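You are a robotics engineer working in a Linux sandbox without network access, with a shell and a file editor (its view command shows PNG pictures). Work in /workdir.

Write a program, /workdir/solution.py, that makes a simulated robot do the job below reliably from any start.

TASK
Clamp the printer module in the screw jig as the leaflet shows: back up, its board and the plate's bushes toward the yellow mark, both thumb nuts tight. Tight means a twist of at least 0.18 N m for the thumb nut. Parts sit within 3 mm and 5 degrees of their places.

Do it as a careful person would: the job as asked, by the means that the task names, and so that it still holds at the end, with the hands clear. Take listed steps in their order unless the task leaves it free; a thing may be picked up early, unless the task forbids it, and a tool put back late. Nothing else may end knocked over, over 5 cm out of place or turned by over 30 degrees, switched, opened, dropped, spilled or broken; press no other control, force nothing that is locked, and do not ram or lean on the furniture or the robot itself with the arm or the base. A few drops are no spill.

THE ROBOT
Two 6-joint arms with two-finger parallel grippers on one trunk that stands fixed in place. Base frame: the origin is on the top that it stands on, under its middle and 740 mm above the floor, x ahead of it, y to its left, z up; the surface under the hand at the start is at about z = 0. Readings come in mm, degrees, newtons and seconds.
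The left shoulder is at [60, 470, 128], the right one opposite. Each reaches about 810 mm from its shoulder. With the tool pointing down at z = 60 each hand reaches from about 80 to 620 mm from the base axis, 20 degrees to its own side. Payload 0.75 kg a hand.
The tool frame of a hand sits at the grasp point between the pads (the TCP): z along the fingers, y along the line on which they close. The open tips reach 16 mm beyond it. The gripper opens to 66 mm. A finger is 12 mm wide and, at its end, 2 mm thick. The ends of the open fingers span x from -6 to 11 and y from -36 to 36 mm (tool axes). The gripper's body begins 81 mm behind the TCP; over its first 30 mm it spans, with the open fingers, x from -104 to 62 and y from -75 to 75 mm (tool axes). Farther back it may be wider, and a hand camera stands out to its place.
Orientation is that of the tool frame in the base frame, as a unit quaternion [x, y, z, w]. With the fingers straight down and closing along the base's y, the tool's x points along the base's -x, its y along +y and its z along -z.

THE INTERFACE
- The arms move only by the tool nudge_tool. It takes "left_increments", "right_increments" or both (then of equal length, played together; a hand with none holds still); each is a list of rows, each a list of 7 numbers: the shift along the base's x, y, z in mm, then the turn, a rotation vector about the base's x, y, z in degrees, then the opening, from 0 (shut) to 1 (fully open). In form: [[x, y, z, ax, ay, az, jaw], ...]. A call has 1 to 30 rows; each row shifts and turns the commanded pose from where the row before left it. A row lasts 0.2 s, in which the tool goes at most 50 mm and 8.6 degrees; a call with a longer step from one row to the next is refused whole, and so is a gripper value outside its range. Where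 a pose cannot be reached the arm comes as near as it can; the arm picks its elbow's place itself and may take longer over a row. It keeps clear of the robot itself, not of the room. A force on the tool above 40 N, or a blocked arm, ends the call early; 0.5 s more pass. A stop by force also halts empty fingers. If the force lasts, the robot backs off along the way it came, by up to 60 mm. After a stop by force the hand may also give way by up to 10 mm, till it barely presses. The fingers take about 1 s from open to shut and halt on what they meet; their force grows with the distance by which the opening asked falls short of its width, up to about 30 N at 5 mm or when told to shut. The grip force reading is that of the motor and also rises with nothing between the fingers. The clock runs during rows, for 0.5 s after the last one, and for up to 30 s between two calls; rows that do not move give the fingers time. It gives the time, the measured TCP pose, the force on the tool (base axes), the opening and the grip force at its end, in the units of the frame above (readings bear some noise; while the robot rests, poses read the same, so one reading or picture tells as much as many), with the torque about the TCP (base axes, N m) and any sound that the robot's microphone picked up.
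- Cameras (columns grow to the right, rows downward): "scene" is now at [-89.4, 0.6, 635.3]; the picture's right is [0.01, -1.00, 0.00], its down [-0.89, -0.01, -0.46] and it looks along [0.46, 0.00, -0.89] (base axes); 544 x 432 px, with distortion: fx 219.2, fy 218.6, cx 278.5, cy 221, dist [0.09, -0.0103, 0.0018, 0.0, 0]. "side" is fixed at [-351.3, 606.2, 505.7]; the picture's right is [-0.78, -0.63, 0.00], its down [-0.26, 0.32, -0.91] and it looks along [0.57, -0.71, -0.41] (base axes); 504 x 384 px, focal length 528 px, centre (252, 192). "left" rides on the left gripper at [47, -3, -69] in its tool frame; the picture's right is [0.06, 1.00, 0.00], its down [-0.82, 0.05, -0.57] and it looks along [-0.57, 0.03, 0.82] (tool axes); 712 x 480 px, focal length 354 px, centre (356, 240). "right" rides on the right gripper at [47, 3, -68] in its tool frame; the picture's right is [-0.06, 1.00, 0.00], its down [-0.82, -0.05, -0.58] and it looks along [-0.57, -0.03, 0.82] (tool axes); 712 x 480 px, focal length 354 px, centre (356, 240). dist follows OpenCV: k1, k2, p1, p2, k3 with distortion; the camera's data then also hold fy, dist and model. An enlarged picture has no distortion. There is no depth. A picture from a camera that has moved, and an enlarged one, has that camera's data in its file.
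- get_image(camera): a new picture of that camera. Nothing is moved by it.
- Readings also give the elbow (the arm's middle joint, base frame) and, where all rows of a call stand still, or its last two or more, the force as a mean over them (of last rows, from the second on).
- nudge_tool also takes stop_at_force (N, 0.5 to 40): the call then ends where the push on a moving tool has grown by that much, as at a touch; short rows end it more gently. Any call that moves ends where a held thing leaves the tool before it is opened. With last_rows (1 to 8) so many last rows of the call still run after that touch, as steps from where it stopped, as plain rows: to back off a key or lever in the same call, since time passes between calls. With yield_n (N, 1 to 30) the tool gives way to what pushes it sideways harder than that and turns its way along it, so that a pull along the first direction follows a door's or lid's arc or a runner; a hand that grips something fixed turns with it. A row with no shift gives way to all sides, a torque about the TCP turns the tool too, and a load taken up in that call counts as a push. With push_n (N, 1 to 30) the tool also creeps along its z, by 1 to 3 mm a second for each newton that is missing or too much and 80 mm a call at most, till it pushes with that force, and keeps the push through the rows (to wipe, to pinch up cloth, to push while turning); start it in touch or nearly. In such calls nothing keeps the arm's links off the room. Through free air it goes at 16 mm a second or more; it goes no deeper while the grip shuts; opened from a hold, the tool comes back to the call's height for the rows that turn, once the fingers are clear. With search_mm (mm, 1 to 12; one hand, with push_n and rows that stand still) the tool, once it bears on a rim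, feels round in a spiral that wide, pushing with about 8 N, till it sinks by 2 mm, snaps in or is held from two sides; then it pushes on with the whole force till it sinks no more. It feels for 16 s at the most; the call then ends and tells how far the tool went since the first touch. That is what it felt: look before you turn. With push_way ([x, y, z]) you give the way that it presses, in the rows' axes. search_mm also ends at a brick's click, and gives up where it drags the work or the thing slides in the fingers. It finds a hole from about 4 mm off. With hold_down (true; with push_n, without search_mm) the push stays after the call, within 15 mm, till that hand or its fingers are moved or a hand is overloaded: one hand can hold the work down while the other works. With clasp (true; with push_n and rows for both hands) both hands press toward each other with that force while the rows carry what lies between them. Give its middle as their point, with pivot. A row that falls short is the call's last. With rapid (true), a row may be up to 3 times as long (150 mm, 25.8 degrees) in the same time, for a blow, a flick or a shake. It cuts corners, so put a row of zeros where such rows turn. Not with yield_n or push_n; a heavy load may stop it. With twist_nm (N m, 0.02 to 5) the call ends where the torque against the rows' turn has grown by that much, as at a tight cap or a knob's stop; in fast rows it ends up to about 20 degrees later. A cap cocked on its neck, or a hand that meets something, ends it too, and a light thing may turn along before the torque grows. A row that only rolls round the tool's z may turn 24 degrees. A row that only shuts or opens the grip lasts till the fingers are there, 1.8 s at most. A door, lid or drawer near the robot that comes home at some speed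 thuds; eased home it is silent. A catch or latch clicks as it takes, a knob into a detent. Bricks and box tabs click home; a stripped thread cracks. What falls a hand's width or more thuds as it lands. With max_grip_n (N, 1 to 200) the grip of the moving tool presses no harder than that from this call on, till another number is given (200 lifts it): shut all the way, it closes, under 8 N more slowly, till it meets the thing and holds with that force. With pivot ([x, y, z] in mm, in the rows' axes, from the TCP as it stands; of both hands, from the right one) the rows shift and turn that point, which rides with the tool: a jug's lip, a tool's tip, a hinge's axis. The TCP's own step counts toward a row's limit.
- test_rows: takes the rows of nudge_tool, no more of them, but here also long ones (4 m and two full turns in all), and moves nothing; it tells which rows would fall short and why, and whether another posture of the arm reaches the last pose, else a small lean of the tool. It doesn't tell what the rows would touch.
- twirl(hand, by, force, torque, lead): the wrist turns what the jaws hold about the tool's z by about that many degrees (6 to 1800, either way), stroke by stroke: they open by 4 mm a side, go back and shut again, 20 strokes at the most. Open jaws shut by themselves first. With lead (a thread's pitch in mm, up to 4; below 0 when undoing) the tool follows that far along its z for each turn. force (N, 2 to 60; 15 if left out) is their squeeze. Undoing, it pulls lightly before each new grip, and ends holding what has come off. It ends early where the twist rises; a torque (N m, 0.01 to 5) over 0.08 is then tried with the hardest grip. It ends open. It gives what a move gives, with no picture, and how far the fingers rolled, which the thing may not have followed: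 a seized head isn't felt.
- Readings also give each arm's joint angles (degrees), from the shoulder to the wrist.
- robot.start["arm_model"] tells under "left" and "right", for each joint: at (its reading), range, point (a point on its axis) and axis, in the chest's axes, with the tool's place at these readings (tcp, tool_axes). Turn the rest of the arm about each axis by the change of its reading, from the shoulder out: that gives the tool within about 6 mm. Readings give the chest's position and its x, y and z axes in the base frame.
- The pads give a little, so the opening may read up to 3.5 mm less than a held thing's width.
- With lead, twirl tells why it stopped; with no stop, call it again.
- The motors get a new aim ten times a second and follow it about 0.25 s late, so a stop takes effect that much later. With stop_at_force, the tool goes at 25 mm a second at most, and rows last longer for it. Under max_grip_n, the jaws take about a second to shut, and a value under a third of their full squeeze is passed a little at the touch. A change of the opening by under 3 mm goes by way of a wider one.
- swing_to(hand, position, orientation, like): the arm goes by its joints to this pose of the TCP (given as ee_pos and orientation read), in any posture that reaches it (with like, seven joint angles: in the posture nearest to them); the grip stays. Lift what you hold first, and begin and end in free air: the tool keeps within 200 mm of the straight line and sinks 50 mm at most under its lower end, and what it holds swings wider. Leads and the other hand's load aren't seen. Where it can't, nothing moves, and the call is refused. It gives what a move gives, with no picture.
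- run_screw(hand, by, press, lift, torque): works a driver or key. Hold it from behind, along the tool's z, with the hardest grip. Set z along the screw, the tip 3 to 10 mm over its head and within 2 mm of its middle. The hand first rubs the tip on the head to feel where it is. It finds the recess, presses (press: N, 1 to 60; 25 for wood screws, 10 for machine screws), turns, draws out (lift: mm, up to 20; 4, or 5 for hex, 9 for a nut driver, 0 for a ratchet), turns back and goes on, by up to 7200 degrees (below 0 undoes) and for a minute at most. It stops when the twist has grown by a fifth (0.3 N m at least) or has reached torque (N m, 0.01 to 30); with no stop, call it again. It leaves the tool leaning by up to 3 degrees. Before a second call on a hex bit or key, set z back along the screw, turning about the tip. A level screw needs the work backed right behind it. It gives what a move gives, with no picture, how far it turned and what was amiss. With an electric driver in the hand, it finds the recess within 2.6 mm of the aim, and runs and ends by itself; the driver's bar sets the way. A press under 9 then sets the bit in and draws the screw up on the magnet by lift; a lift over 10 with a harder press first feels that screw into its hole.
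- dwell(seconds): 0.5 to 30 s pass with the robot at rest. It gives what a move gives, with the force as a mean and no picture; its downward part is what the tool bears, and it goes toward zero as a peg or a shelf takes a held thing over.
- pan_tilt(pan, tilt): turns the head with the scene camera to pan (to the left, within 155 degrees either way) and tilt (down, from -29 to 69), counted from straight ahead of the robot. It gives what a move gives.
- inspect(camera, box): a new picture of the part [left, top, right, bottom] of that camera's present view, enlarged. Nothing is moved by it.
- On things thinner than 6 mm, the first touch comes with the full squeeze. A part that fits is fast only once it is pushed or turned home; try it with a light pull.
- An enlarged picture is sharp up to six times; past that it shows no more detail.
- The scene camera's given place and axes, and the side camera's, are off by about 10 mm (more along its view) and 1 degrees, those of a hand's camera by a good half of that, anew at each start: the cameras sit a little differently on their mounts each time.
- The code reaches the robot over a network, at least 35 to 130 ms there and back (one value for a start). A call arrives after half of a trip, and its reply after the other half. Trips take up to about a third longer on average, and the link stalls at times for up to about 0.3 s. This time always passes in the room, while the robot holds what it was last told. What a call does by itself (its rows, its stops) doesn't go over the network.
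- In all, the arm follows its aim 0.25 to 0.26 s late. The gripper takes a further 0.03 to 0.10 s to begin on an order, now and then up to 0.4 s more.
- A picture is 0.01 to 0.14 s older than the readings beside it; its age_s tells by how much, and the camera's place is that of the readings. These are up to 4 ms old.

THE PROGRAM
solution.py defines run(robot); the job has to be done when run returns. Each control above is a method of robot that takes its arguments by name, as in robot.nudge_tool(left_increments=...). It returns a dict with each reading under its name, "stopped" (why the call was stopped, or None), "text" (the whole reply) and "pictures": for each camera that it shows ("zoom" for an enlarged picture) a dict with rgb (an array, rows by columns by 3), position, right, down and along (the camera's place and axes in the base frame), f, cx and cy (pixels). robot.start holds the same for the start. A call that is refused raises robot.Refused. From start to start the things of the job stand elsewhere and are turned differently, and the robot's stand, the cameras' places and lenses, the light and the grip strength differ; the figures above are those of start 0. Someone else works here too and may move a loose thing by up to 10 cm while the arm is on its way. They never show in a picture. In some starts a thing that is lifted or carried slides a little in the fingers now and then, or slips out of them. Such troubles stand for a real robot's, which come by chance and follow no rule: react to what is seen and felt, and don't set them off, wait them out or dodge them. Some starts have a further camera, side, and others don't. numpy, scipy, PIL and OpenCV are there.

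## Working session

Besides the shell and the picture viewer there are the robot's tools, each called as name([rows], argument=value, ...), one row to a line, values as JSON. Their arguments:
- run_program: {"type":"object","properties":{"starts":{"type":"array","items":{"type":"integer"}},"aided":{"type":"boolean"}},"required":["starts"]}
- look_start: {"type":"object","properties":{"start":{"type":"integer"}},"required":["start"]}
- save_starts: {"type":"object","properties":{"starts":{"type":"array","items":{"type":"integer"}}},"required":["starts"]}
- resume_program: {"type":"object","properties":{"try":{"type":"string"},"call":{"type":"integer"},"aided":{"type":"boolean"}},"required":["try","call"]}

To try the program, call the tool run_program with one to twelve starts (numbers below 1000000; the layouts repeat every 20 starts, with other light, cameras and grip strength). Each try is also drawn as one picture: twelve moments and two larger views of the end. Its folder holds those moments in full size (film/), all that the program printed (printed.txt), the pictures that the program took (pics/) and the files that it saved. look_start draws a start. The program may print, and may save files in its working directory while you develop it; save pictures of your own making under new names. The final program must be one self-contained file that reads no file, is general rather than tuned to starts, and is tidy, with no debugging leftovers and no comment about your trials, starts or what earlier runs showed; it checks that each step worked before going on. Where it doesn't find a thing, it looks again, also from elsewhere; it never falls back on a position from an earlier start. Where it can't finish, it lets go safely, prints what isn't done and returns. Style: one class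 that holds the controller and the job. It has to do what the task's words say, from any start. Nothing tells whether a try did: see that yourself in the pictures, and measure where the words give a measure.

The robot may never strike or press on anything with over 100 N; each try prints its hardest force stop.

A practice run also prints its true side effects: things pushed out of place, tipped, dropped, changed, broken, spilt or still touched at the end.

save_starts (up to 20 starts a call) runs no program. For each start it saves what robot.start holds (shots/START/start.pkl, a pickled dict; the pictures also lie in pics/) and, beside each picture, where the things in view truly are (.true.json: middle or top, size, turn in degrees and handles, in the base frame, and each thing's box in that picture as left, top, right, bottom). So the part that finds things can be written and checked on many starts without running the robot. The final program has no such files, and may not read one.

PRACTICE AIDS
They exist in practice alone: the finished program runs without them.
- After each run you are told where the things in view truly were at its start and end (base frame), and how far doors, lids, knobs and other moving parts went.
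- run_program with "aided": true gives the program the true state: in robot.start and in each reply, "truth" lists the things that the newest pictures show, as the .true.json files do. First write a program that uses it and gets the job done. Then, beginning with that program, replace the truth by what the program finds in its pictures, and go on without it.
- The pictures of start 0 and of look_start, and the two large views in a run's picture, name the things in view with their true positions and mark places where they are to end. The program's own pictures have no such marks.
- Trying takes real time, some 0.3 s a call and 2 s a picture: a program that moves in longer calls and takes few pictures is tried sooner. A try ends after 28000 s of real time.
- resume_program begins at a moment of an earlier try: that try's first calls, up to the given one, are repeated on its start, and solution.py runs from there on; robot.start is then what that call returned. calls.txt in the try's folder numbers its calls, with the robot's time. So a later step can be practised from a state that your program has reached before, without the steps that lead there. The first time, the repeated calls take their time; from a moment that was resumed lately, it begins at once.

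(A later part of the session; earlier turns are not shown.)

run_program(starts=[4000,4001,4002,4003,4004,4005,4006,4007,4008,4009,4010,4011])

```text
start 4000: the program ran to its end; ended at 574 s after 376 calls; force stops 0; side effects: none; picture: runs/046_start4000/film.png
truly, at the start (base frame, mm): module nest middle [175.0, 164.0, 11.0], turned -137.0 degrees; bare printer module middle [300.0, 241.0, 16.0], turned 87.0 degrees; guide plate middle [329.0, -197.0, 11.0], turned -39.0 degrees; thumb nut middle [115.0, -110.0, 8.0], turned 167.0 degrees; thumb nut middle [367.0, -42.0, 8.0], turned 12.0 degrees; screw jig leaflet middle [531.0, 17.0, 133.0], turned -91.0 degrees; top case middle [265.0, 500.0, 16.0], turned -88.0 degrees; pink display cloth middle [544.0, 438.0, 20.0]
truly, at the end (base frame, mm): module nest middle [265.0, 10.0, 23.0], turned -90.0 degrees; bare printer module middle [268.0, 10.0, 33.0], turned 90.0 degrees; guide plate middle [272.0, 10.0, 60.0], turned -90.0 degrees; thumb nut middle [265.0, 68.0, 63.0], turned -93.0 degrees; thumb nut middle [265.0, -48.0, 63.0], turned 92.0 degrees; solder reel middle [465.0, -410.0, 15.0], turned 130.0 degrees; top case middle [265.0, 500.0, 16.0], turned -88.0 degrees; pink display cloth middle [544.0, 438.0, 20.0]; solder reel middle [495.0, -500.0, 15.0], turned 90.0 degrees; printer cover middle [415.0, 610.0, 18.0], turned -86.0 degrees; solder reel middle [575.0, -440.0, 15.0], turned 170.0 degrees; display middle [315.0, 625.0, 5.0], turned -93.0 degrees; keypad middle [220.0, 625.0, 7.0], turned -85.0 degrees; screw jig leaflet middle [531.0, 17.0, 133.0], turned -91.0 degrees
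The module is clamped and both nuts are tight.
troubles ['the fingers do not get round the nut 2']

start 4001: the program ran to its end; ended at 521 s after 343 calls; force stops 0; side effects: none; picture: runs/046_start4001/film.png
truly, at the start (base frame, mm): module nest middle [388.0, 226.0, 11.0], turned 57.0 degrees; bare printer module middle [431.0, 55.0, 16.0], turned 58.0 degrees; guide plate middle [379.0, -269.0, 11.0], turned -32.0 degrees; thumb nut middle [201.0, -122.0, 8.0], turned -144.0 degrees; thumb nut middle [405.0, -80.0, 8.0], turned -44.0 degrees; screw jig leaflet middle [607.0, -61.0, 133.0], turned -92.0 degrees; top case middle [315.0, 400.0, 16.0], turned -88.0 degrees; pink display cloth middle [594.0, 338.0, 20.0]
truly, at the end (base frame, mm): module nest middle [315.0, -90.0, 23.0], turned -90.0 degrees; bare printer module middle [317.0, -89.0, 33.0], turned 90.0 degrees; guide plate middle [322.0, -90.0, 60.0], turned -90.0 degrees; thumb nut middle [315.0, -32.0, 63.0], turned -69.0 degrees; thumb nut middle [315.0, -148.0, 63.0], turned 83.0 degrees; top case middle [315.0, 400.0, 16.0], turned -88.0 degrees; display middle [365.0, 525.0, 5.0], turned -93.0 degrees; keypad middle [270.0, 525.0, 7.0], turned -85.0 degrees; printer cover middle [465.0, 510.0, 18.0], turned -86.0 degrees; solder reel middle [515.0, -510.0, 15.0], turned 130.0 degrees; pink display cloth middle [594.0, 338.0, 20.0]; bottom case middle [345.0, 660.0, 25.0], turned -90.0 degrees; solder reel middle [545.0, -600.0, 15.0], turned 90.0 degrees; solder reel middle [625.0, -540.0, 15.0], turned 170.0 degrees; terminal leaflet middle [638.0, 660.0, 133.0], turned -90.0 degrees; screw jig leaflet middle [607.0, -61.0, 133.0], turned -92.0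 degrees
The module is clamped and both nuts are tight.
troubles []

start 4002: the program ran to its end; ended at 605 s after 388 calls; force stops 0; side effects: none; picture: runs/046_start4002/film.png
truly, at the start (base frame, mm): module nest middle [55.0, 202.0, 11.0], turned 148.0 degrees; bare printer module middle [323.0, 233.0, 16.0], turned 100.0 degrees; guide plate middle [327.0, -245.0, 11.0], turned 131.0 degrees; thumb nut middle [193.0, -153.0, 8.0], turned 117.0 degrees; thumb nut middle [321.0, -146.0, 8.0], turned -91.0 degrees; screw jig leaflet middle [580.0, -19.0, 133.0], turned -91.0 degrees; solder reel middle [465.0, -410.0, 15.0], turned 130.0 degrees; top case middle [265.0, 500.0, 16.0], turned -88.0 degrees; pink display cloth middle [544.0, 438.0, 20.0]; solder reel middle [575.0, -440.0, 15.0], turned 170.0 degrees; solder reel middle [495.0, -500.0, 15.0], turned 90.0 degrees
truly, at the end (base frame, mm): module nest middle [265.0, 10.0, 23.0], turned -90.0 degrees; bare printer module middle [269.0, 9.0, 33.0], turned 90.0 degrees; guide plate middle [273.0, 11.0, 60.0], turned -90.0 degrees; thumb nut middle [265.0, 68.0, 63.0], turned -148.0 degrees; thumb nut middle [265.0, -48.0, 63.0], turned -10.0 degrees; solder reel middle [465.0, -410.0, 15.0], turned 130.0 degrees; top case middle [265.0, 500.0, 16.0], turned -88.0 degrees; solder reel middle [495.0, -500.0, 15.0], turned 90.0 degrees; pink display cloth middle [544.0, 438.0, 20.0]; solder reel middle [575.0, -440.0, 15.0], turned 170.0 degrees; printer cover middle [415.0, 610.0, 18.0], turned -86.0 degrees; display middle [315.0, 625.0, 5.0], turned -93.0 degrees; keypad middle [220.0, 625.0, 7.0], turned -85.0 degrees
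The module is clamped and both nuts are tight.
troubles []

start 4003: the program ran to its end; ended at 567 s after 378 calls; force stops 0; side effects: none; picture: runs/046_start4003/film.png
truly, at the start (base frame, mm): module nest middle [124.0, 164.0, 11.0], turned 31.0 degrees; bare printer module middle [308.0, 234.0, 16.0], turned 98.0 degrees; guide plate middle [371.0, -293.0, 11.0], turned -91.0 degrees; thumb nut middle [367.0, -37.0, 8.0], turned 35.0 degrees; thumb nut middle [302.0, -234.0, 8.0], turned -59.0 degrees; screw jig leaflet middle [547.0, 16.0, 133.0], turned -94.0 degrees; solder reel middle [465.0, -410.0, 15.0], turned 130.0 degrees; solder reel middle [495.0, -500.0, 15.0], turned 90.0 degrees; solder reel middle [575.0, -440.0, 15.0], turned 170.0 degrees; pink display cloth middle [544.0, 438.0, 20.0]
truly, at the end (base frame, mm): module nest middle [265.0, 10.0, 23.0], turned 90.0 degrees; bare printer module middle [267.0, 11.0, 33.0], turned 90.0 degrees; guide plate middle [273.0, 10.0, 60.0], turned -90.0 degrees; thumb nut middle [265.0, -48.0, 63.0], turned 115.0 degrees; thumb nut middle [265.0, 68.0, 63.0], turned 87.0 degrees; solder reel middle [465.0, -410.0, 15.0], turned 130.0 degrees; top case middle [265.0, 500.0, 16.0], turned -88.0 degrees; solder reel middle [495.0, -500.0, 15.0], turned 90.0 degrees; pink display cloth middle [544.0, 438.0, 20.0]; solder reel middle [575.0, -440.0, 15.0], turned 170.0 degrees; printer cover middle [415.0, 610.0, 18.0], turned -86.0 degrees; display middle [315.0, 625.0, 5.0], turned -93.0 degrees; keypad middle [220.0, 625.0, 7.0], turned -85.0 degrees; screw jig leaflet middle [547.0, 16.0, 133.0], turned -94.0 degrees
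The module is clamped and both nuts are tight.
troubles []

start 4004: the program ran to its end; ended at 332 s after 310 calls; force stops 0; side effects: none; picture: runs/046_start4004/film.png
truly, at the start (base frame, mm): module nest middle [246.0, 227.0, 11.0], turned 58.0 degrees; bare printer module middle [436.0, 131.0, 16.0], turned 85.0 degrees; guide plate middle [184.0, -243.0, 11.0], turned 66.0 degrees; thumb nut middle [430.0, -131.0, 8.0], turned 49.0 degrees; thumb nut middle [354.0, -232.0, 8.0], turned -166.0 degrees; screw jig leaflet middle [608.0, -111.0, 133.0], turned -90.0 degrees; top case middle [315.0, 400.0, 16.0], turned -88.0 degrees; pink display cloth middle [594.0, 338.0, 20.0]
truly, at the end (base frame, mm): module nest middle [315.0, -90.0, 23.0], turned -90.0 degrees; bare printer module middle [319.0, -93.0, 33.0], turned 90.0 degrees; guide plate middle [138.0, -320.0, 11.0], turned 67.0 degrees; thumb nut middle [430.0, -131.0, 8.0], turned 49.0 degrees; thumb nut middle [354.0, -232.0, 8.0], turned -166.0 degrees; top case middle [315.0, 400.0, 16.0], turned -88.0 degrees; display middle [365.0, 525.0, 5.0], turned -93.0 degrees; keypad middle [270.0, 525.0, 7.0], turned -85.0 degrees; printer cover middle [465.0, 510.0, 18.0], turned -86.0 degrees; solder reel middle [515.0, -510.0, 15.0], turned 130.0 degrees; pink display cloth middle [594.0, 338.0, 20.0]; bottom case middle [345.0, 660.0, 25.0], turned -90.0 degrees; solder reel middle [545.0, -600.0, 15.0], turned 90.0 degrees; screw jig leaflet middle [608.0, -111.0, 133.0], turned -90.0 degrees; solder reel middle [625.0, -540.0, 15.0], turned 170.0 degrees; terminal leaflet middle [638.0, 660.0, 133.0], turned -90.0 degrees
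Not done: the plate is not in the jig; the nut 1 is not in the jig; the nut 2 is not in the jig
troubles ['the plate is not where it was', 'no hand can take the plate to the jig', 'no hand can take the plate to the jig', 'no hand can take the plate to the jig', 'no hand can take the plate to the jig', 'no hand can take the plate to the jig', 'no hand can take the plate to the jig', 'no hand can take the plate to the jig', 'no hand can take the plate to the jig', 'no hand can take the plate to the jig', 'no hand can take the plate to the jig', 'no hand can take the plate to the jig']

start 4005: the program ran to its end; ended at 536 s after 354 calls; force stops 0; side effects: none; picture: runs/046_start4005/film.png
truly, at the start (base frame, mm): module nest middle [224.0, 147.0, 11.0], turned 37.0 degrees; bare printer module middle [437.0, 140.0, 16.0], turned 76.0 degrees; guide plate middle [419.0, -169.0, 11.0], turned 114.0 degrees; thumb nut middle [444.0, 44.0, 8.0], turned -86.0 degrees; thumb nut middle [322.0, -150.0, 8.0], turned -79.0 degrees; screw jig leaflet middle [617.0, 38.0, 133.0], turned -92.0 degrees; solder reel middle [515.0, -410.0, 15.0], turned 130.0 degrees; top case middle [315.0, 500.0, 16.0], turned -88.0 degrees
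truly, at the end (base frame, mm): module nest middle [315.0, 10.0, 23.0], turned 90.0 degrees; bare printer module middle [318.0, 10.0, 33.0], turned 90.0 degrees; guide plate middle [323.0, 10.0, 60.0], turned -90.0 degrees; thumb nut middle [315.0, 68.0, 63.0], turned 7.0 degrees; thumb nut middle [315.0, -48.0, 63.0], turned -2.0 degrees; top case middle [315.0, 500.0, 16.0], turned -88.0 degrees; solder reel middle [515.0, -410.0, 15.0], turned 130.0 degrees; solder reel middle [545.0, -500.0, 15.0], turned 90.0 degrees; pink display cloth middle [594.0, 438.0, 20.0]; display middle [365.0, 625.0, 5.0], turned -93.0 degrees; printer cover middle [465.0, 610.0, 18.0], turned -86.0 degrees; keypad middle [270.0, 625.0, 7.0], turned -85.0 degrees; solder reel middle [625.0, -440.0, 15.0], turned 170.0 degrees; bottom case middle [345.0, 760.0, 25.0], turned -90.0 degrees
The module is clamped and both nuts are tight.
troubles ['the module is not where it was']

start 4006: the program ran to its end; ended at 508 s after 329 calls; force stops 0; side effects: none; picture: runs/046_start4006/film.png
truly, at the start (base frame, mm): module nest middle [110.0, 156.0, 11.0], turned 87.0 degrees; bare printer module middle [334.0, 184.0, 16.0], turned 62.0 degrees; guide plate middle [183.0, -161.0, 11.0], turned 161.0 degrees; thumb nut middle [187.0, 127.0, 8.0], turned 52.0 degrees; thumb nut middle [395.0, -173.0, 8.0], turned -177.0 degrees; screw jig leaflet middle [566.0, -49.0, 133.0], turned -90.0 degrees; top case middle [265.0, 450.0, 16.0], turned -88.0 degrees; pink display cloth middle [544.0, 388.0, 20.0]; solder reel middle [465.0, -460.0, 15.0], turned 130.0 degrees
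truly, at the end (base frame, mm): module nest middle [265.0, -40.0, 23.0], turned 90.0 degrees; bare printer module middle [268.0, -39.0, 33.0], turned 90.0 degrees; guide plate middle [273.0, -40.0, 60.0], turned -90.0 degrees; thumb nut middle [265.0, 18.0, 63.0], turned 119.0 degrees; thumb nut middle [265.0, -98.0, 63.0], turned -89.0 degrees; top case middle [265.0, 450.0, 16.0], turned -88.0 degrees; solder reel middle [465.0, -460.0, 15.0], turned 130.0 degrees; pink display cloth middle [544.0, 388.0, 20.0]; printer cover middle [415.0, 560.0, 18.0], turned -86.0 degrees; display middle [315.0, 575.0, 5.0], turned -93.0 degrees; solder reel middle [495.0, -550.0, 15.0], turned 90.0 degrees; keypad middle [220.0, 575.0, 7.0], turned -85.0 degrees; solder reel middle [575.0, -490.0, 15.0], turned 170.0 degrees; bottom case middle [295.0, 710.0, 25.0], turned -90.0 degrees; screw jig leaflet middle [566.0, -49.0, 133.0], turned -90.0 degrees; terminal leaflet middle [589.0, 710.0, 133.0], turned -90.0 degrees
The module is clamped and both nuts are tight.
troubles []

start 4007: the program ran to its end; ended at 911 s after 605 calls; force stops 0; side effects: none; picture: runs/046_start4007/film.png
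truly, at the start (base frame, mm): module nest middle [205.0, 192.0, 11.0], turned 66.0 degrees; bare printer module middle [333.0, 180.0, 16.0], turned 82.0 degrees; guide plate middle [160.0, -92.0, 11.0], turned -120.0 degrees; thumb nut middle [458.0, -15.0, 8.0], turned 27.0 degrees; thumb nut middle [349.0, -183.0, 8.0], turned -155.0 degrees; screw jig leaflet middle [599.0, 18.0, 133.0], turned -88.0 degrees; top case middle [315.0, 500.0, 16.0], turned -88.0 degrees
truly, at the end (base frame, mm): module nest middle [315.0, 10.0, 23.0], turned 90.0 degrees; bare printer module middle [318.0, 11.0, 33.0], turned 90.0 degrees; guide plate middle [322.0, 10.0, 60.0], turned -90.0 degrees; thumb nut middle [315.0, 68.0, 63.0], turned 139.0 degrees; thumb nut middle [315.0, -48.0, 63.0], turned -159.0 degrees; top case middle [315.0, 500.0, 16.0], turned -88.0 degrees; solder reel middle [515.0, -410.0, 15.0], turned 130.0 degrees; solder reel middle [545.0, -500.0, 15.0], turned 90.0 degrees; pink display cloth middle [594.0, 438.0, 20.0]; display middle [365.0, 625.0, 5.0], turned -93.0 degrees; printer cover middle [465.0, 610.0, 18.0], turned -86.0 degrees; keypad middle [270.0, 625.0, 7.0], turned -85.0 degrees; solder reel middle [625.0, -440.0, 15.0], turned 170.0 degrees
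The module is clamped and both nuts are tight.
troubles ['the left arm was stopped', 'the module has turned too far in the fingers', 'the right arm was stopped']

start 4008: the program ran to its end; ended at 528 s after 353 calls; force stops 0; side effects: none; picture: runs/046_start4008/film.png
truly, at the start (base frame, mm): module nest middle [130.0, -9.0, 11.0], turned 98.0 degrees; bare printer module middle [408.0, 163.0, 16.0], turned 89.0 degrees; guide plate middle [281.0, -322.0, 11.0], turned -164.0 degrees; thumb nut middle [431.0, -148.0, 8.0], turned -57.0 degrees; thumb nut middle [220.0, -102.0, 8.0], turned -79.0 degrees; screw jig leaflet middle [624.0, -40.0, 133.0], turned -90.0 degrees; solder reel middle [515.0, -460.0, 15.0], turned 130.0 degrees; top case middle [315.0, 450.0, 16.0], turned -88.0 degrees; solder reel middle [545.0, -550.0, 15.0], turned 90.0 degrees
truly, at the end (base frame, mm): module nest middle [315.0, -39.0, 23.0], turned 90.0 degrees; bare printer module middle [317.0, -38.0, 33.0], turned 90.0 degrees; guide plate middle [323.0, -39.0, 60.0], turned -90.0 degrees; thumb nut middle [315.0, 18.0, 63.0], turned 55.0 degrees; thumb nut middle [315.0, -98.0, 63.0], turned 25.0 degrees; top case middle [315.0, 450.0, 16.0], turned -88.0 degrees; solder reel middle [515.0, -460.0, 15.0], turned 130.0 degrees; display middle [365.0, 575.0, 5.0], turned -93.0 degrees; printer cover middle [465.0, 560.0, 18.0], turned -86.0 degrees; keypad middle [270.0, 575.0, 7.0], turned -85.0 degrees; pink display cloth middle [594.0, 388.0, 20.0]; solder reel middle [545.0, -550.0, 15.0], turned 90.0 degrees; solder reel middle [625.0, -490.0, 15.0], turned 170.0 degrees; bottom case middle [345.0, 710.0, 25.0], turned -90.0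 degrees
The module is clamped and both nuts are tight.
troubles []

start 4009: the program ran to its end; ended at 750 s after 491 calls; force stops 0; side effects: none; picture: runs/046_start4009/film.png
truly, at the start (base frame, mm): module nest middle [444.0, 35.0, 11.0], turned -79.0 degrees; bare printer module middle [347.0, 223.0, 16.0], turned 87.0 degrees; guide plate middle [282.0, -340.0, 11.0], turned 82.0 degrees; thumb nut middle [357.0, 134.0, 8.0], turned -85.0 degrees; thumb nut middle [180.0, -36.0, 8.0], turned 87.0 degrees; screw jig leaflet middle [630.0, 28.0, 133.0], turned -91.0 degrees; solder reel middle [515.0, -410.0, 15.0], turned 130.0 degrees
truly, at the end (base frame, mm): module nest middle [315.0, 10.0, 23.0], turned -90.0 degrees; bare printer module middle [318.0, 11.0, 33.0], turned 90.0 degrees; guide plate middle [322.0, 10.0, 60.0], turned -90.0 degrees; thumb nut middle [315.0, 68.0, 63.0], turned -2.0 degrees; thumb nut middle [315.0, -48.0, 63.0], turned 133.0 degrees; top case middle [315.0, 500.0, 16.0], turned -88.0 degrees; solder reel middle [515.0, -410.0, 15.0], turned 130.0 degrees; solder reel middle [545.0, -500.0, 15.0], turned 90.0 degrees; display middle [365.0, 625.0, 5.0], turned -93.0 degrees; pink display cloth middle [594.0, 438.0, 20.0]; keypad middle [270.0, 625.0, 7.0], turned -85.0 degrees; printer cover middle [465.0, 610.0, 18.0], turned -86.0 degrees; solder reel middle [625.0, -440.0, 15.0], turned 170.0 degrees; bottom case middle [345.0, 760.0, 25.0], turned -90.0 degrees
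The module is clamped and both nuts are tight.
troubles ['the nest does not go into its place']

start 4010: the program ran to its end; ended at 536 s after 360 calls; force stops 0; side effects: none; picture: runs/046_start4010/film.png
truly, at the start (base frame, mm): module nest middle [285.0, 190.0, 11.0], turned 151.0 degrees; bare printer module middle [435.0, 196.0, 16.0], turned 82.0 degrees; guide plate middle [428.0, -65.0, 11.0], turned -118.0 degrees; thumb nut middle [227.0, 53.0, 8.0], turned -31.0 degrees; thumb nut middle [405.0, -228.0, 8.0], turned -42.0 degrees; screw jig leaflet middle [624.0, 10.0, 133.0], turned -90.0 degrees; solder reel middle [515.0, -410.0, 15.0], turned 130.0 degrees; top case middle [315.0, 500.0, 16.0], turned -88.0 degrees
truly, at the end (base frame, mm): module nest middle [315.0, 10.0, 23.0], turned -90.0 degrees; bare printer module middle [318.0, 10.0, 33.0], turned 90.0 degrees; guide plate middle [322.0, 10.0, 60.0], turned -90.0 degrees; thumb nut middle [315.0, 68.0, 63.0], turned -14.0 degrees; thumb nut middle [315.0, -48.0, 63.0], turned 59.0 degrees; top case middle [315.0, 500.0, 16.0], turned -88.0 degrees; solder reel middle [515.0, -410.0, 15.0], turned 130.0 degrees; solder reel middle [545.0, -500.0, 15.0], turned 90.0 degrees; pink display cloth middle [594.0, 438.0, 20.0]; display middle [365.0, 625.0, 5.0], turned -93.0 degrees; keypad middle [270.0, 625.0, 7.0], turned -85.0 degrees; printer cover middle [465.0, 610.0, 18.0], turned -86.0 degrees; solder reel middle [625.0, -440.0, 15.0], turned 170.0 degrees
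The module is clamped and both nuts are tight.
troubles ['the module is not in the hand as it should be']

start 4011: the program ran to its end; ended at 549 s after 342 calls; force stops 0; side effects: none; picture: runs/046_start4011/film.png
truly, at the start (base frame, mm): module nest middle [242.0, 222.0, 11.0], turned 143.0 degrees; bare printer module middle [426.0, 168.0, 16.0], turned 102.0 degrees; guide plate middle [362.0, -218.0, 11.0], turned 93.0 degrees; thumb nut middle [229.0, 101.0, 8.0], turned -91.0 degrees; thumb nut middle [274.0, -137.0, 8.0], turned -117.0 degrees; screw jig leaflet middle [602.0, -71.0, 133.0], turned -95.0 degrees; top case middle [315.0, 500.0, 16.0], turned -88.0 degrees; solder reel middle [515.0, -410.0, 15.0], turned 130.0 degrees; pink display cloth middle [594.0, 438.0, 20.0]
truly, at the end (base frame, mm): module nest middle [315.0, 10.0, 23.0], turned -90.0 degrees; bare printer module middle [319.0, 9.0, 33.0], turned 90.0 degrees; guide plate middle [322.0, 10.0, 60.0], turned -90.0 degrees; thumb nut middle [315.0, 68.0, 63.0], turned -9.0 degrees; thumb nut middle [315.0, -48.0, 63.0], turned -44.0 degrees; top case middle [315.0, 500.0, 16.0], turned -88.0 degrees; solder reel middle [515.0, -410.0, 15.0], turned 130.0 degrees; solder reel middle [545.0, -500.0, 15.0], turned 90.0 degrees; pink display cloth middle [594.0, 438.0, 20.0]; display middle [365.0, 625.0, 5.0], turned -93.0 degrees; keypad middle [270.0, 625.0, 7.0], turned -85.0 degrees; printer cover middle [465.0, 610.0, 18.0], turned -86.0 degrees; solder reel middle [625.0, -440.0, 15.0], turned 170.0 degrees; screw jig leaflet middle [602.0, -71.0, 133.0], turned -95.0 degrees; bottom case middle [345.0, 760.0, 25.0], turned -90.0 degrees
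The module is clamped and both nuts are tight.
troubles []
```

```bash
cd /workdir; grep -E "STOPPED|TROUBLE|PLAN|FIND plate|placed|blocked|slid in" runs/046_start4004/notes.txt | cut -c1-200 | head -14; grep -h "placed module" runs/046*/notes.txt; sed -n '/PLAN module/,/placed module/p' runs/046_start4004/notes.txt | tail -26 | cut -c1-190
```

```text
[10|9] FIND plate True [ 186.99 -267.73    0.02] up [-0. -0.  1.] tilt 0 4 [(1.0, 10), (1.0, 10), (0.38, 10)] 3.9s true []
[23|24] PLAN nest [246.87 205.36  -0.01] left cost 0.0 grasp [-43.7   3.4  25. ] [-0. -1. -0.] to None [147. -51.   0.] 5.6s
[61|70] FIND plate True [ 186.08 -263.52    0.01] up [-0. -0.  1.] tilt 0 4 [(1.0, 61), (1.0, 61), (0.38, 61)] 5.0s true []
[66|70] PLAN nest [163.64 -54.39   0.  ] right cost 2.45 grasp [-43.7  -21.25  25.56] [-0.    0.99  0.1 ] to jig [ 0.  0. 12.] 0.3s
[86|104]   true [] est [257.24 -48.92  88.93] off [57.08 55.37 76.95 -0.42 -0.46  0.14] placed
[88|106]   true [] est [343.74 -81.44  77.08] off [ 24.59 -30.24  65.08   0.23   0.06  -0.21] placed
[94|112]   true [] est [ 316.57 -105.43   57.21] off [-0.86 -2.1  45.22  0.24 -1.    0.17] placed
[96|113]   true [] est [ 315.21 -105.19   54.73] off [-0.94 -0.5  42.73  0.07 -0.24  0.19] placed
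[110|133]   slid in [0.73 0.51 0.75 0.54 0.2  0.36]
[115|139] placed nest True [ 0.35 -0.58  0.78 -0.24  0.26  0.06]
[115|139] PLAN module [433.66 115.8    0.  ] left cost 2.93 grasp [-2.28  2.3  25.2 ] [-0.94  0.   -0.34] to jig [ 0.   0.  16.5] 0.4s
[136|170]   true [] est [262.76 -46.88  89.92] off [-55.7  -51.17  73.51   0.69  -0.28   0.52] placed
[138|172]   true [] est [371.73 -46.32  75.71] off [-56.15  58.04  59.29   0.51  -0.2    0.31] placed
[140|174]   true [] est [ 314.76 -101.16   73.82] off [-0.83  1.28 57.32 -0.09  0.08 -0.07] placed
[114|145] placed module True [ 0.39 -0.14  0.33  0.01 -0.12  0.  ]
[104|131] placed module True [ 0.22 -0.52  0.21 -0.02  0.07 -0.01]
[106|139] placed module True [0.57 1.34 1.18 0.46 0.32 0.11]
[102|128] placed module True [-1.45 -0.97  1.31  0.15  0.05  0.04]
[158|195] placed module True [ 0.34  0.45  0.92  0.48 -0.67  0.47]
[123|151] placed module True [ 0.25  0.32  0.04  0.25 -0.27 -0.33]
[96|120] placed module True [-1.13 -0.42  1.43  0.02  0.07  0.25]
[188|238] placed module True [-1.06  0.74  0.36  0.18 -0.02  0.08]
[111|136] placed module True [-0.82 -0.03  0.74  0.22  0.82 -0.07]
[249|329] placed module True [-0.59  0.33  0.87  0.1   0.16  0.11]
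[135|171] placed module True [-0.36  0.04  0.63  0.36  0.09 -0.01]
[106|144] placed module True [0.48 1.23 1.44 0.5  0.04 0.06]
[140|174]   see jig l sup 1.0 n 33 sur 1.1 [ 0.92 -1.71  1.56 -0.02 -0.15 -0.06] 
[140|174]   true [] est [ 314.76 -101.16   73.82] off [-0.83  1.28 57.32 -0.09  0.08 -0.07] placed
[141|176]     step l 36.4 left [ 0.92 -0.83  3.06 -0.65 -0.2   0.1 ] lag [ 0.02 -0.78  0.6   0.45 -0.83 -0.23] F [2.9, -4.1, 4.5]
[142|177]     step l 3.3 left [ 1.59 -1.24  6.07 -0.57 -0.46  0.08] lag [-0.2  -3.22 -0.01  0.15 -0.37 -0.08] F [3.0, -6.8, -4.2]
[143|179]     step l 6.4 left [-2.32  0.79  0.57  0.19  0.38 -0.18] lag [-0.14 -3.09 -0.77  0.22  0.04 -0.15] F [0.3, -0.7, -6.3]
[144|179]   see module l sup 0.94 n 336 sur 0.07 [0.01 0.   0.01 0.02 0.04 0.02] 
[144|179]   see jig l sup 1.0 n 73 sur 0.47 [ 0.05 -0.09  0.33 -0.05  0.04  0.24] 
[144|179]   true [] est [ 315.79 -102.94   36.54] off [ 0.99  2.38 20.04  0.47 -0.15 -0.  ] placed
[145|180]     step l 2.7 left [-0.6  -0.8   0.91 -0.44 -0.06  0.17] lag [-0.08 -3.39  0.82  0.43 -0.27  0.13] F [10.8, -19.2, -1.3]
[146|180]   see module l sup 0.94 n 334 sur 0.06 [-0.    0.01  0.    0.01  0.04  0.02] 
[146|180]   see jig l sup 1.0 n 72 sur 0.22 [-0.08 -0.08  0.01 -0.02  0.05  0.08] 
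[146|180]   true [] est [ 314.04 -101.16   36.58] off [-0.74  0.64 20.08 -0.03  0.46 -0.2 ] placed
[147|182]     trim [ 0.    0.27 -0.27  0.  ] -> [ 2.09 -0.21 23.32 -0.24 -0.36 -0.06] -1.17 [-8.7, 15.1, -4.9]
[148|183]     trim [ 0.   -0.17  0.1   0.  ] -> [ 1.75  0.34 23.21 -0.15 -0.27 -0.13] -1.38 [4.4, -8.8, 0.0]
[149|185]     trim [ 0.   -0.08  0.09  0.  ] -> [ 0.73  0.64 22.02  0.02 -0.11 -0.11] -1.18 [-1.1, 2.8, -1.6]
[150|186]     dip  [0.37 0.   0.   0.  ] -> [-0.67  0.02 15.95 -0.3   0.55 -0.1 ] -0.19 [-7.6, 13.1, -0.1]
[151|187]     dip  [0.36 0.   0.   0.  ] -> [-1.36 -0.38 10.89 -0.54  0.97 -0.07] -0.12 [-0.3, 0.5, 2.6]
[152|188]     step l 4.6 left [ 0.2  -0.58  1.37  0.04 -0.13 -0.12] lag [ 0.   -2.93 -0.3   0.16  0.05 -0.1 ] F [6.4, -12.0, -3.0]
[153|190]     step l 3.1 left [-0.5  -0.2   0.85 -0.04 -0.05 -0.12] lag [ 0.06 -0.47 -0.28 -0.03 -0.28 -0.2 ] F [-1.6, 2.3, 5.4]
[153|190]   slid in [-0.2   0.5   1.15 -0.05  0.04  0.12]
[155|192] grip left 66 -> 66.0 0.1
[156|194]     step l 20.0 left [-0.01  0.49 -0.85 -0.09 -0.03  0.08] lag [-0.05 -3.3  -0.25  0.02 -0.12  0.02] F [-1.1, 0.4, -6.2]
[157|195]     step l 50.3 left [-0.14 -0.12  1.61 -0.01  0.05 -0.09] lag [-0.06 -0.24 -1.34  0.05  0.7   0.05] F [-12.3, 22.1, -5.5]
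[158|195]   see jig l sup 0.86 n 235 sur 0.59 [-0.51  0.4  -0.55  0.1  -0.19  0.06] 
[158|195]   see module l sup 0.96 n 238 sur 1.07 [ 0.64  0.11 -0.59  0.74 -1.02  0.33] 
[158|195] placed module True [ 0.34  0.45  0.92  0.48 -0.67  0.47]
```

View /workdir/runs/046_start4004/film.png

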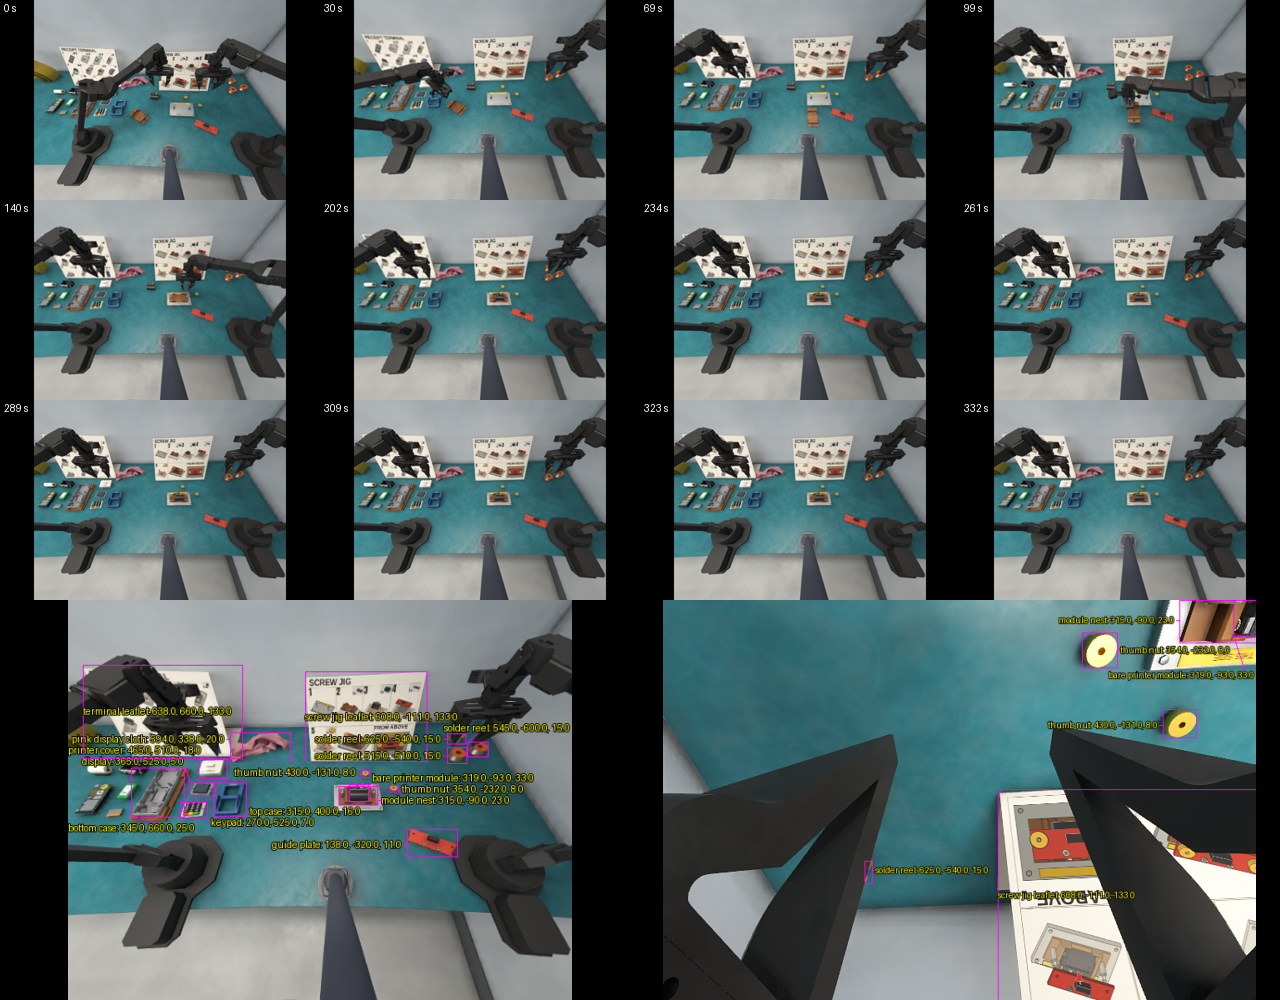

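```bash
cd /workdir && wc -l src/*.py && cat src/b_things.py
```

```text
   401 src/a_vis.py
     2 src/aim.py
   221 src/b_things.py
   941 src/c_job.py
    18 src/x1.py
    51 src/x2.py
    63 src/x3.py
    14 src/x4.py
    53 src/x5.py
    28 src/x6.py
    67 src/x7.py
    17 src/xr0.py
    10 src/xr1.py
   165 src/z_dev.py
  2051 total


# ---------------------------------------------------------------- the things (z up from the foot, y toward the mark)

SIDES = (-1, 1)
STUD = 58.0
BED, POST_TOP, PLATE_TOP, STUD_TOP, HANDLE_TOP = 12.0, 49.5, 55.5, 62.0, 71.5

JIG = shape(
    box("steel", (-89.4, 89.4), (-59.45, 59.45), (11.3, 11.5)),
    box("yellow", (-65.1, 65.1), (44.4, 57.5), (12.7, 12.8)),
    box("mixed", (-65.1, 65.1), (57.5, 60), (11, 12.8)),
    *[("grey", [(80 * s + 4.5 * np.sin(a), 50 * r + 4.5 * np.cos(a), z) for a in np.arange(6) * np.pi / 3
                for z in (BED, 14.3)], ()) for s in SIDES for r in SIDES],
    *[disc("grey", STUD * s, 0, 6.05, (BED, 44)) for s in SIDES],
    *[disc("mixed", STUD * s, 0, radius, zs, sides=12) for s in SIDES
      for radius, zs in ((6.05, (44, POST_TOP)), (3, (POST_TOP, STUD_TOP)))])

NEST = shape(
    box("brown", (-70, 70), (-34.85, 34.85), (0, 4.5), holes=[(STUD * s, 0, 6.9) for s in SIDES]),
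    *[box("brown", (37.5 * s, 49.8 * s), (-34.85, 34.85), (4.5, 20.3), 1.7) for s in SIDES],
    *[box("brown", (24 * s, 39.5 * s), (31.2 * r, 34.85 * r), (4.5, 20.3), 1.5) for s in SIDES for r in SIDES])

CHEEK = [(-20, 3.6), (-27.7, 7.3), (-27.9, 15.9), (-21.7, 27.1), (-13, 32), (10.9, 32), (13, 24.5), (14, 3.6)]
CHASSIS = (
    bar("black", (-31, 31), arc(-5.9, 10.5, 21.7, range(40, 191, 10))),
    *[bar("black", (31 * s, 32.9 * s), CHEEK) for s in SIDES],
    box("black", (-28.4, 31.1), (12, 29.1), (20.5, 22.6)),
    box("black", (-35.9, -31.2), (16.1, 25.9), (8.4, 19.1)),
    box("steel", (-28.8, 28.8), (13.7, 15.7), (23.3, 23.8)),
    box("steel", (30.6, 34.3), (16.5, 27.3), (20.7, 23.4)),
    *[disc("yellow", 21 * s, 22.5, 2.2, (22.7, 22.8), sides=16) for s in SIDES],
    bar("yellow", (-35.8, -35.5), np.multiply(arc(0, 0, 1, range(0, 360, 20)), (10.6, 7)) + (-4, 17.4)),
    box("white", (8, 13.9), (19.6, 26), (22.8, 25.3)),
    box("white", (-13.4, -10), (20, 22.2), (23.6, 23.9)),
    box("white", (14.1, 19.9), (31, 34), (26.5, 30.9)),
    bar("brown", (-8.2, 2.1), [(28.5, 14), (33.1, 23.8), (34.4, 30.1)]),
    *[box("mixed", *sizes) for sizes in (
        ((-30.5, 30.5), (9.5, 13), (22, 26)), ((-31.2, -28.4), (12, 28.2), (4, 22.3)),
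        ((11, 17), (28.5, 33), (19, 27)))])
MODULE = shape(                                                      # its front is in the shade
    *CHASSIS, box("black", (-28.4, 31.1), (12, 29.1), (4, 20.5)),
    *[box("mixed", *sizes) for sizes in (
        ((-35.4, 35.5), (-20, 29), (0, 8.5)), ((-33, 33), (-27.5, -18), (0, 6)), ((-35, 35.5), (-20, 11), (8, 19)),
        ((31.1, 36), (16, 27), (8, 18)))])
TOPPLED_MODULE = shape(
    *CHASSIS,
    *[bar("black", (31 * s, 32.9 * s), lobe) for s in SIDES for lobe in (
        [(-27.8, 8), (-27.8, 4.7), (-22.7, 0), (-10.8, 0), (-7.8, 3.6), (-7.8, 8)],
        [(8.4, 3.6), (11.3, 0.1), (25.2, 0.1), (28.5, 3.3), (28.5, 21), (12, 21)])],
    *[box("black", *sizes) for sizes in (
        ((-31, 31), (-27.2, -24), (4.2, 8)), ((-31, 31), (12, 27.3), (4.5, 21)), ((33, 35.8), (0, 7), (6, 16.6)),
        ((-35.8, 35.8), (-19.5, -10), (5, 12.6)), ((33, 35.8), (16, 26), (8.4, 19)))],
    box("steel", (-28.2, 28.2), (22.5, 27.5), (2.3, 4.5)),
    box("yellow", (-35.8, -35.5), (5, 10.3), (13, 17.6)),
    box("white", (-36, -33.3), (15.3, 24), (0.9, 7.3)),
    *[bar("white", (36, 37.2), arc(*gear, range(0, 360, 30))) for gear in ((14.6, 5.7, 3.2), (21.6, 13.7, 4.3))],
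    *[box("mixed", *sizes) for sizes in (
        ((33, 35.8), (-11, -3.3), (7.8, 18.3)), ((-27, 27), (17, 22.4), (3.5, 4.5)),
        *[((28.3 * s, 31 * s), (12.5, 26.5), (0.6, 4.5)) for s in SIDES])])

PLATE = shape(
    box("red", (-70, 70), (-16, 31), (0, 6.1), holes=[(STUD * s, 0, 3.5) for s in SIDES]),
    box("black", (-15.6, 15.6), (-6.6, 6.6), (7.1, 22), 1.2),
    box("mixed", (-15.6, 15.6), (-6.6, 6.6), (6.1, 7.1)),
    *[disc("steel", 21 * s, 22.55, 5, (9.9, 10)) for s in SIDES],
    *[disc("mixed", 21 * s, 22.55, 4.9, (6.1, 9.9), sides=12) for s in SIDES])

KNOB = disc("brass", 0, 0, 13.9, (5.5, 16), 0.3, sides=32), disc("bore", 0, 0, 3.3, (16, 16.1))
NUT = shape(*KNOB, disc("mixed", 0, 0, 7, (0, 5.5), sides=12))       # its boss is in the knob's shade
TOPPLED_NUT = shape(*KNOB, disc("brass", 0, 0, 7, (0.1, 5.5)), disc("bore", 0, 0, 3.3, (0, 0.1)))

LEAFLET = shape(("white", [(x, y, z) for x, z in ((-10, 0), (115, 270), (190, 0)) for y in (-220, 220)], ()))
ROBOT = shape(("black", [(x - 0.15 * z, y, z) for x, y, z in disc("black", 0, 0, 48, (0, 600), sides=12)[1]], ()),
              *[disc("black", 60, 470 * s, 105, (0, 130), sides=12) for s in SIDES])

HAND = shape(box("black", (-25, 25), (-60, 60), (-81, -40)), box("black", (20, 62), (-20, 20), (-81, -55)),
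             box("black", (-30, 30), (-75, 75), (-240, -81)), box("black", (-104, 62), (-40, 40), (-240, -81)))

DOWN = pitched(180)
TIP = np.array([3.4, 0, 16])


def fingers(width):
    """The fingers in the tool's frame at this opening."""
    wedge = ([(x, y, 16) for x in (-1.5, 8.4) for y in (-0.1, 1.67)]
             + [(x, y, -30) for x in (-18.2, 17.4) for y in (4.55, 22.4)])
    root = [(x, y, -24) for x in (-17, 17) for y in (3, 21)] + [(x, y, -55) for x in (-28, 30) for y in (6, 34)]
    return shape(*[(colour, [(x, s * (width / 2 + y), z) for x, y, z in corners], ())
                   for s in SIDES for colour, corners in (("black", wedge), ("mixed", root))])


def hand_points(width):
    """Points on the outside of the hand, in the tool's frame, at this opening."""
    tips = [(TIP[0] + x * (5 + 0.28 * up) - 0.08 * up, s * (width / 2 + y), 16 - up) for up in range(0, 71, 7)
            for x in (-1, 0, 1) for y in (0.1 * up, 1.7 + 0.45 * up) for s in SIDES]
    body = [(x, y, z) for x in (-104, -60, -20, 20, 62) for y in (-75, -35, 0, 35, 75) for z in (-81, -135)
            if abs(y) < 40 or abs(x) < 30]
    return np.array(tips + body + [(60, 0, -55), (0, 0, -240)])


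def gap_to(model, points):
    """About how far the nearest of these points, in a shape's frame, is from it."""
    hulls = map(np.vstack, zip(model.planes, model.bounds))
    return min((planes[:, :3] @ points.T + planes[:, 3:]).max(0).min() for planes in hulls)


def vagueness(view, at, others):
    """How vaguely, in mm, a view would place the studs of a jig that is at this pose behind other shapes."""
    slope = slopes(view, outline(view, JIG, at, others, step=12), at) / 3
    doubt = np.linalg.inv(slope.T @ slope + np.linalg.inv(spread((5, 5, 3), (0.7, 0.7, 2))))
    return np.sqrt(doubt[0, 0] + doubt[1, 1] + doubt[5, 5] * STUD ** 2)


def grasps(tips, turns, leans, cost=0.0):
    """Poses of the tool on a thing, each with its cost: tips at a point, turned, leaning about the closing line."""
    return [(level(*tip, turn) @ DOWN @ pitched(lean) @ pose(-TIP), cost + abs(lean) / 10)
            for tip in tips for turn in turns for lean in leans]


def in_line(first, second):
    """Whether nuts at these poses in a camera's frame would show as one."""
    a, b = apply(first, (0, 0, 10)), apply(second, (0, 0, 10))
    return np.linalg.norm(np.cross(a, b)) < 14 * np.linalg.norm(a)


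def lying(kind, attitude):
    """The pose of a thing that touches the table in this attitude."""
    return raised(attitude, -apply(attitude, kind.toppled.corners)[:, 2].min())


def tippers(kind, attitude):
    """Grasps across the middle of a thing that is pitched into this attitude, upright or leaning the same way."""
    return [(pose(kind.middle) @ inv(attitude) @ pitched(lean) @ DOWN @ level(0, 0, depth, turn) @ pose(-TIP), cost)
            for lean in (0, 20, 37, 44) for depth, shallow in ((5, 0), (1.5, 0.5))
            for turn, cost in ((0, shallow), (180, shallow + 1))]


def attitudes(tilts, step, ways=(0,)):
    """For each tilt, attitudes that are turned in steps of so many degrees and tilted toward each of these ways."""
    return [[level(0, 0, 0, yaw) @ pitched(tilt) @ level(0, 0, 0, way) for yaw in range(0, 360, step)
             for way in ways[:None if tilt % 180 else 1]] for tilt in tilts]


UPRIGHT = attitudes([0], 10)
TUMBLED = attitudes((0, 15, 35, 60, 90, 135, 180), 15, range(0, 360, 45))

# model and toppled: its shape when upright and when not; rests and tumbles: its attitudes on the flat and elsewhere;
# colour and size: its patch in a picture from above; width and opening: of the fingers on it and on the way to it;
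# grasps: for putting it in place; lifts: further ones, for only moving it; slant: of the fingers' way down to it;
# middle and ways: about which point and toward which sides a hand can tip it;
# places: in the jig; entry: how far above its place it first may touch.
KINDS = {
    "jig": SimpleNamespace(model=JIG, rests=UPRIGHT, colour="white", size=(180, 120)),
    "nest": SimpleNamespace(
        model=NEST, toppled=NEST, rests=UPRIGHT, tumbles=TUMBLED, colour="brown", size=(140, 70),
        width=11.5, opening=32, slant=0, ways=(),
        grasps=[grasp for s in SIDES for r in SIDES for lean in (0, 6, 12)
                for grasp in grasps([(43.7 * s, (18.2 - lean / 3) * r, 10)], [90 * r], [lean])],
        lifts=grasps([(43.7 * s, 0, 9) for s in SIDES], (90, -90), (0, 15, -15, 28, -28)),
        places=[level(0, 0, BED), level(0, 0, BED, 180)], entry=POST_TOP - BED),
    "module": SimpleNamespace(
        model=MODULE, toppled=TOPPLED_MODULE, rests=attitudes((0, 90, -90, 180), 10), tumbles=TUMBLED,
        colour="black", size=(64, 64), width=58, opening=66, slant=0.17, middle=(0, 1.5, 15), ways=(0, 180),
        grasps=grasps([(0, 2.3, 9)], (0, 180), (0, 10, -10, 20, -20, 28, -28)), lifts=[],
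        places=[level(0, 0, BED + 4.5)], entry=16),
    "plate": SimpleNamespace(
        model=PLATE, toppled=PLATE, rests=UPRIGHT, tumbles=TUMBLED, colour="red", size=(140, 47),
        width=30.5, opening=52, slant=0, ways=(),
        grasps=[grasp for turn, cost in ((90, 0), (-90, 1.5))
                for grasp in grasps([(0, 0, 10)], [turn], (0, 10, -10, 20, -20), cost)], lifts=[],
        places=[level(0, 0, POST_TOP)], entry=STUD_TOP - POST_TOP),
    "nut": SimpleNamespace(
        model=NUT, toppled=TOPPLED_NUT, rests=attitudes((0, 180), 360) + attitudes([90], 10),
        tumbles=attitudes((5, 35, 60, 90, 120, 150, 175), 20), colour="brass", size=(26, 26),
        width=27, opening=48, slant=0, middle=(0, 0, 10.7), ways=range(0, 360, 15),
        grasps=[(level(0, 0, 20, turn) @ DOWN, 0) for turn in range(0, 360, 30)],
        lifts=grasps([(0, 0, 6)], range(0, 360, 30), (15, -15, 28, -28)),
        places=[level(STUD * s, 0, PLATE_TOP) for s in SIDES], entry=STUD_TOP - PLATE_TOP),
}


# ---------------------------------------------------------------- the arm's joints

JOINTS = [0, 1, 3, 4, 5, 6]


def chain(arm, angles):
    """The tool's pose at these joint angles, and how it moves in its own frame with each joint."""
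    at, slope = np.eye(4), np.zeros((6, 6))
    for j, (point, axis) in enumerate(zip(arm.points, arm.axes)):
        slope[:3, j], slope[3:, j] = at[:3, :3] @ point + at[:3, 3], at[:3, :3] @ axis
        turn = pose(turn=axis * (angles[j] - arm.rest[j]))
        turn[:3, 3] = point - turn[:3, :3] @ point
        at = at @ turn
    at = at @ arm.tool
    slope[:3] = np.cross(slope[3:].T, at[:3, 3] - slope[:3].T).T
    return at, np.r_[at[:3, :3].T @ slope[:3], at[:3, :3].T @ slope[3:]]


def joint(arm, angles, n):
    """Where one of the arm's joints is at these angles."""
    return apply(chain(arm, np.r_[angles[:n], arm.rest[n:]])[0] @ inv(arm.tool), arm.points[n])


def solve(arm, target, angles):
    """Joint angles near these that bring the tool to the target, or None if there are none."""
    for _ in range(25):
        at, slope = chain(arm, angles)
        miss = twist(inv(at) @ target)
        if np.abs(miss).max() < 1e-5:
            return (angles + np.pi) % (2 * np.pi) - np.pi
        step = np.linalg.lstsq(slope, miss, rcond=None)[0]
        angles = angles + step / max(1, np.abs(step[:5]).max() / 0.4)
        angles[2] = max(angles[2], 0.25)
    return None


def raised(at, up, across=(0, 0)):
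    """A pose after a shift along the base's axes."""
    return pose((*across, up)) @ at
```

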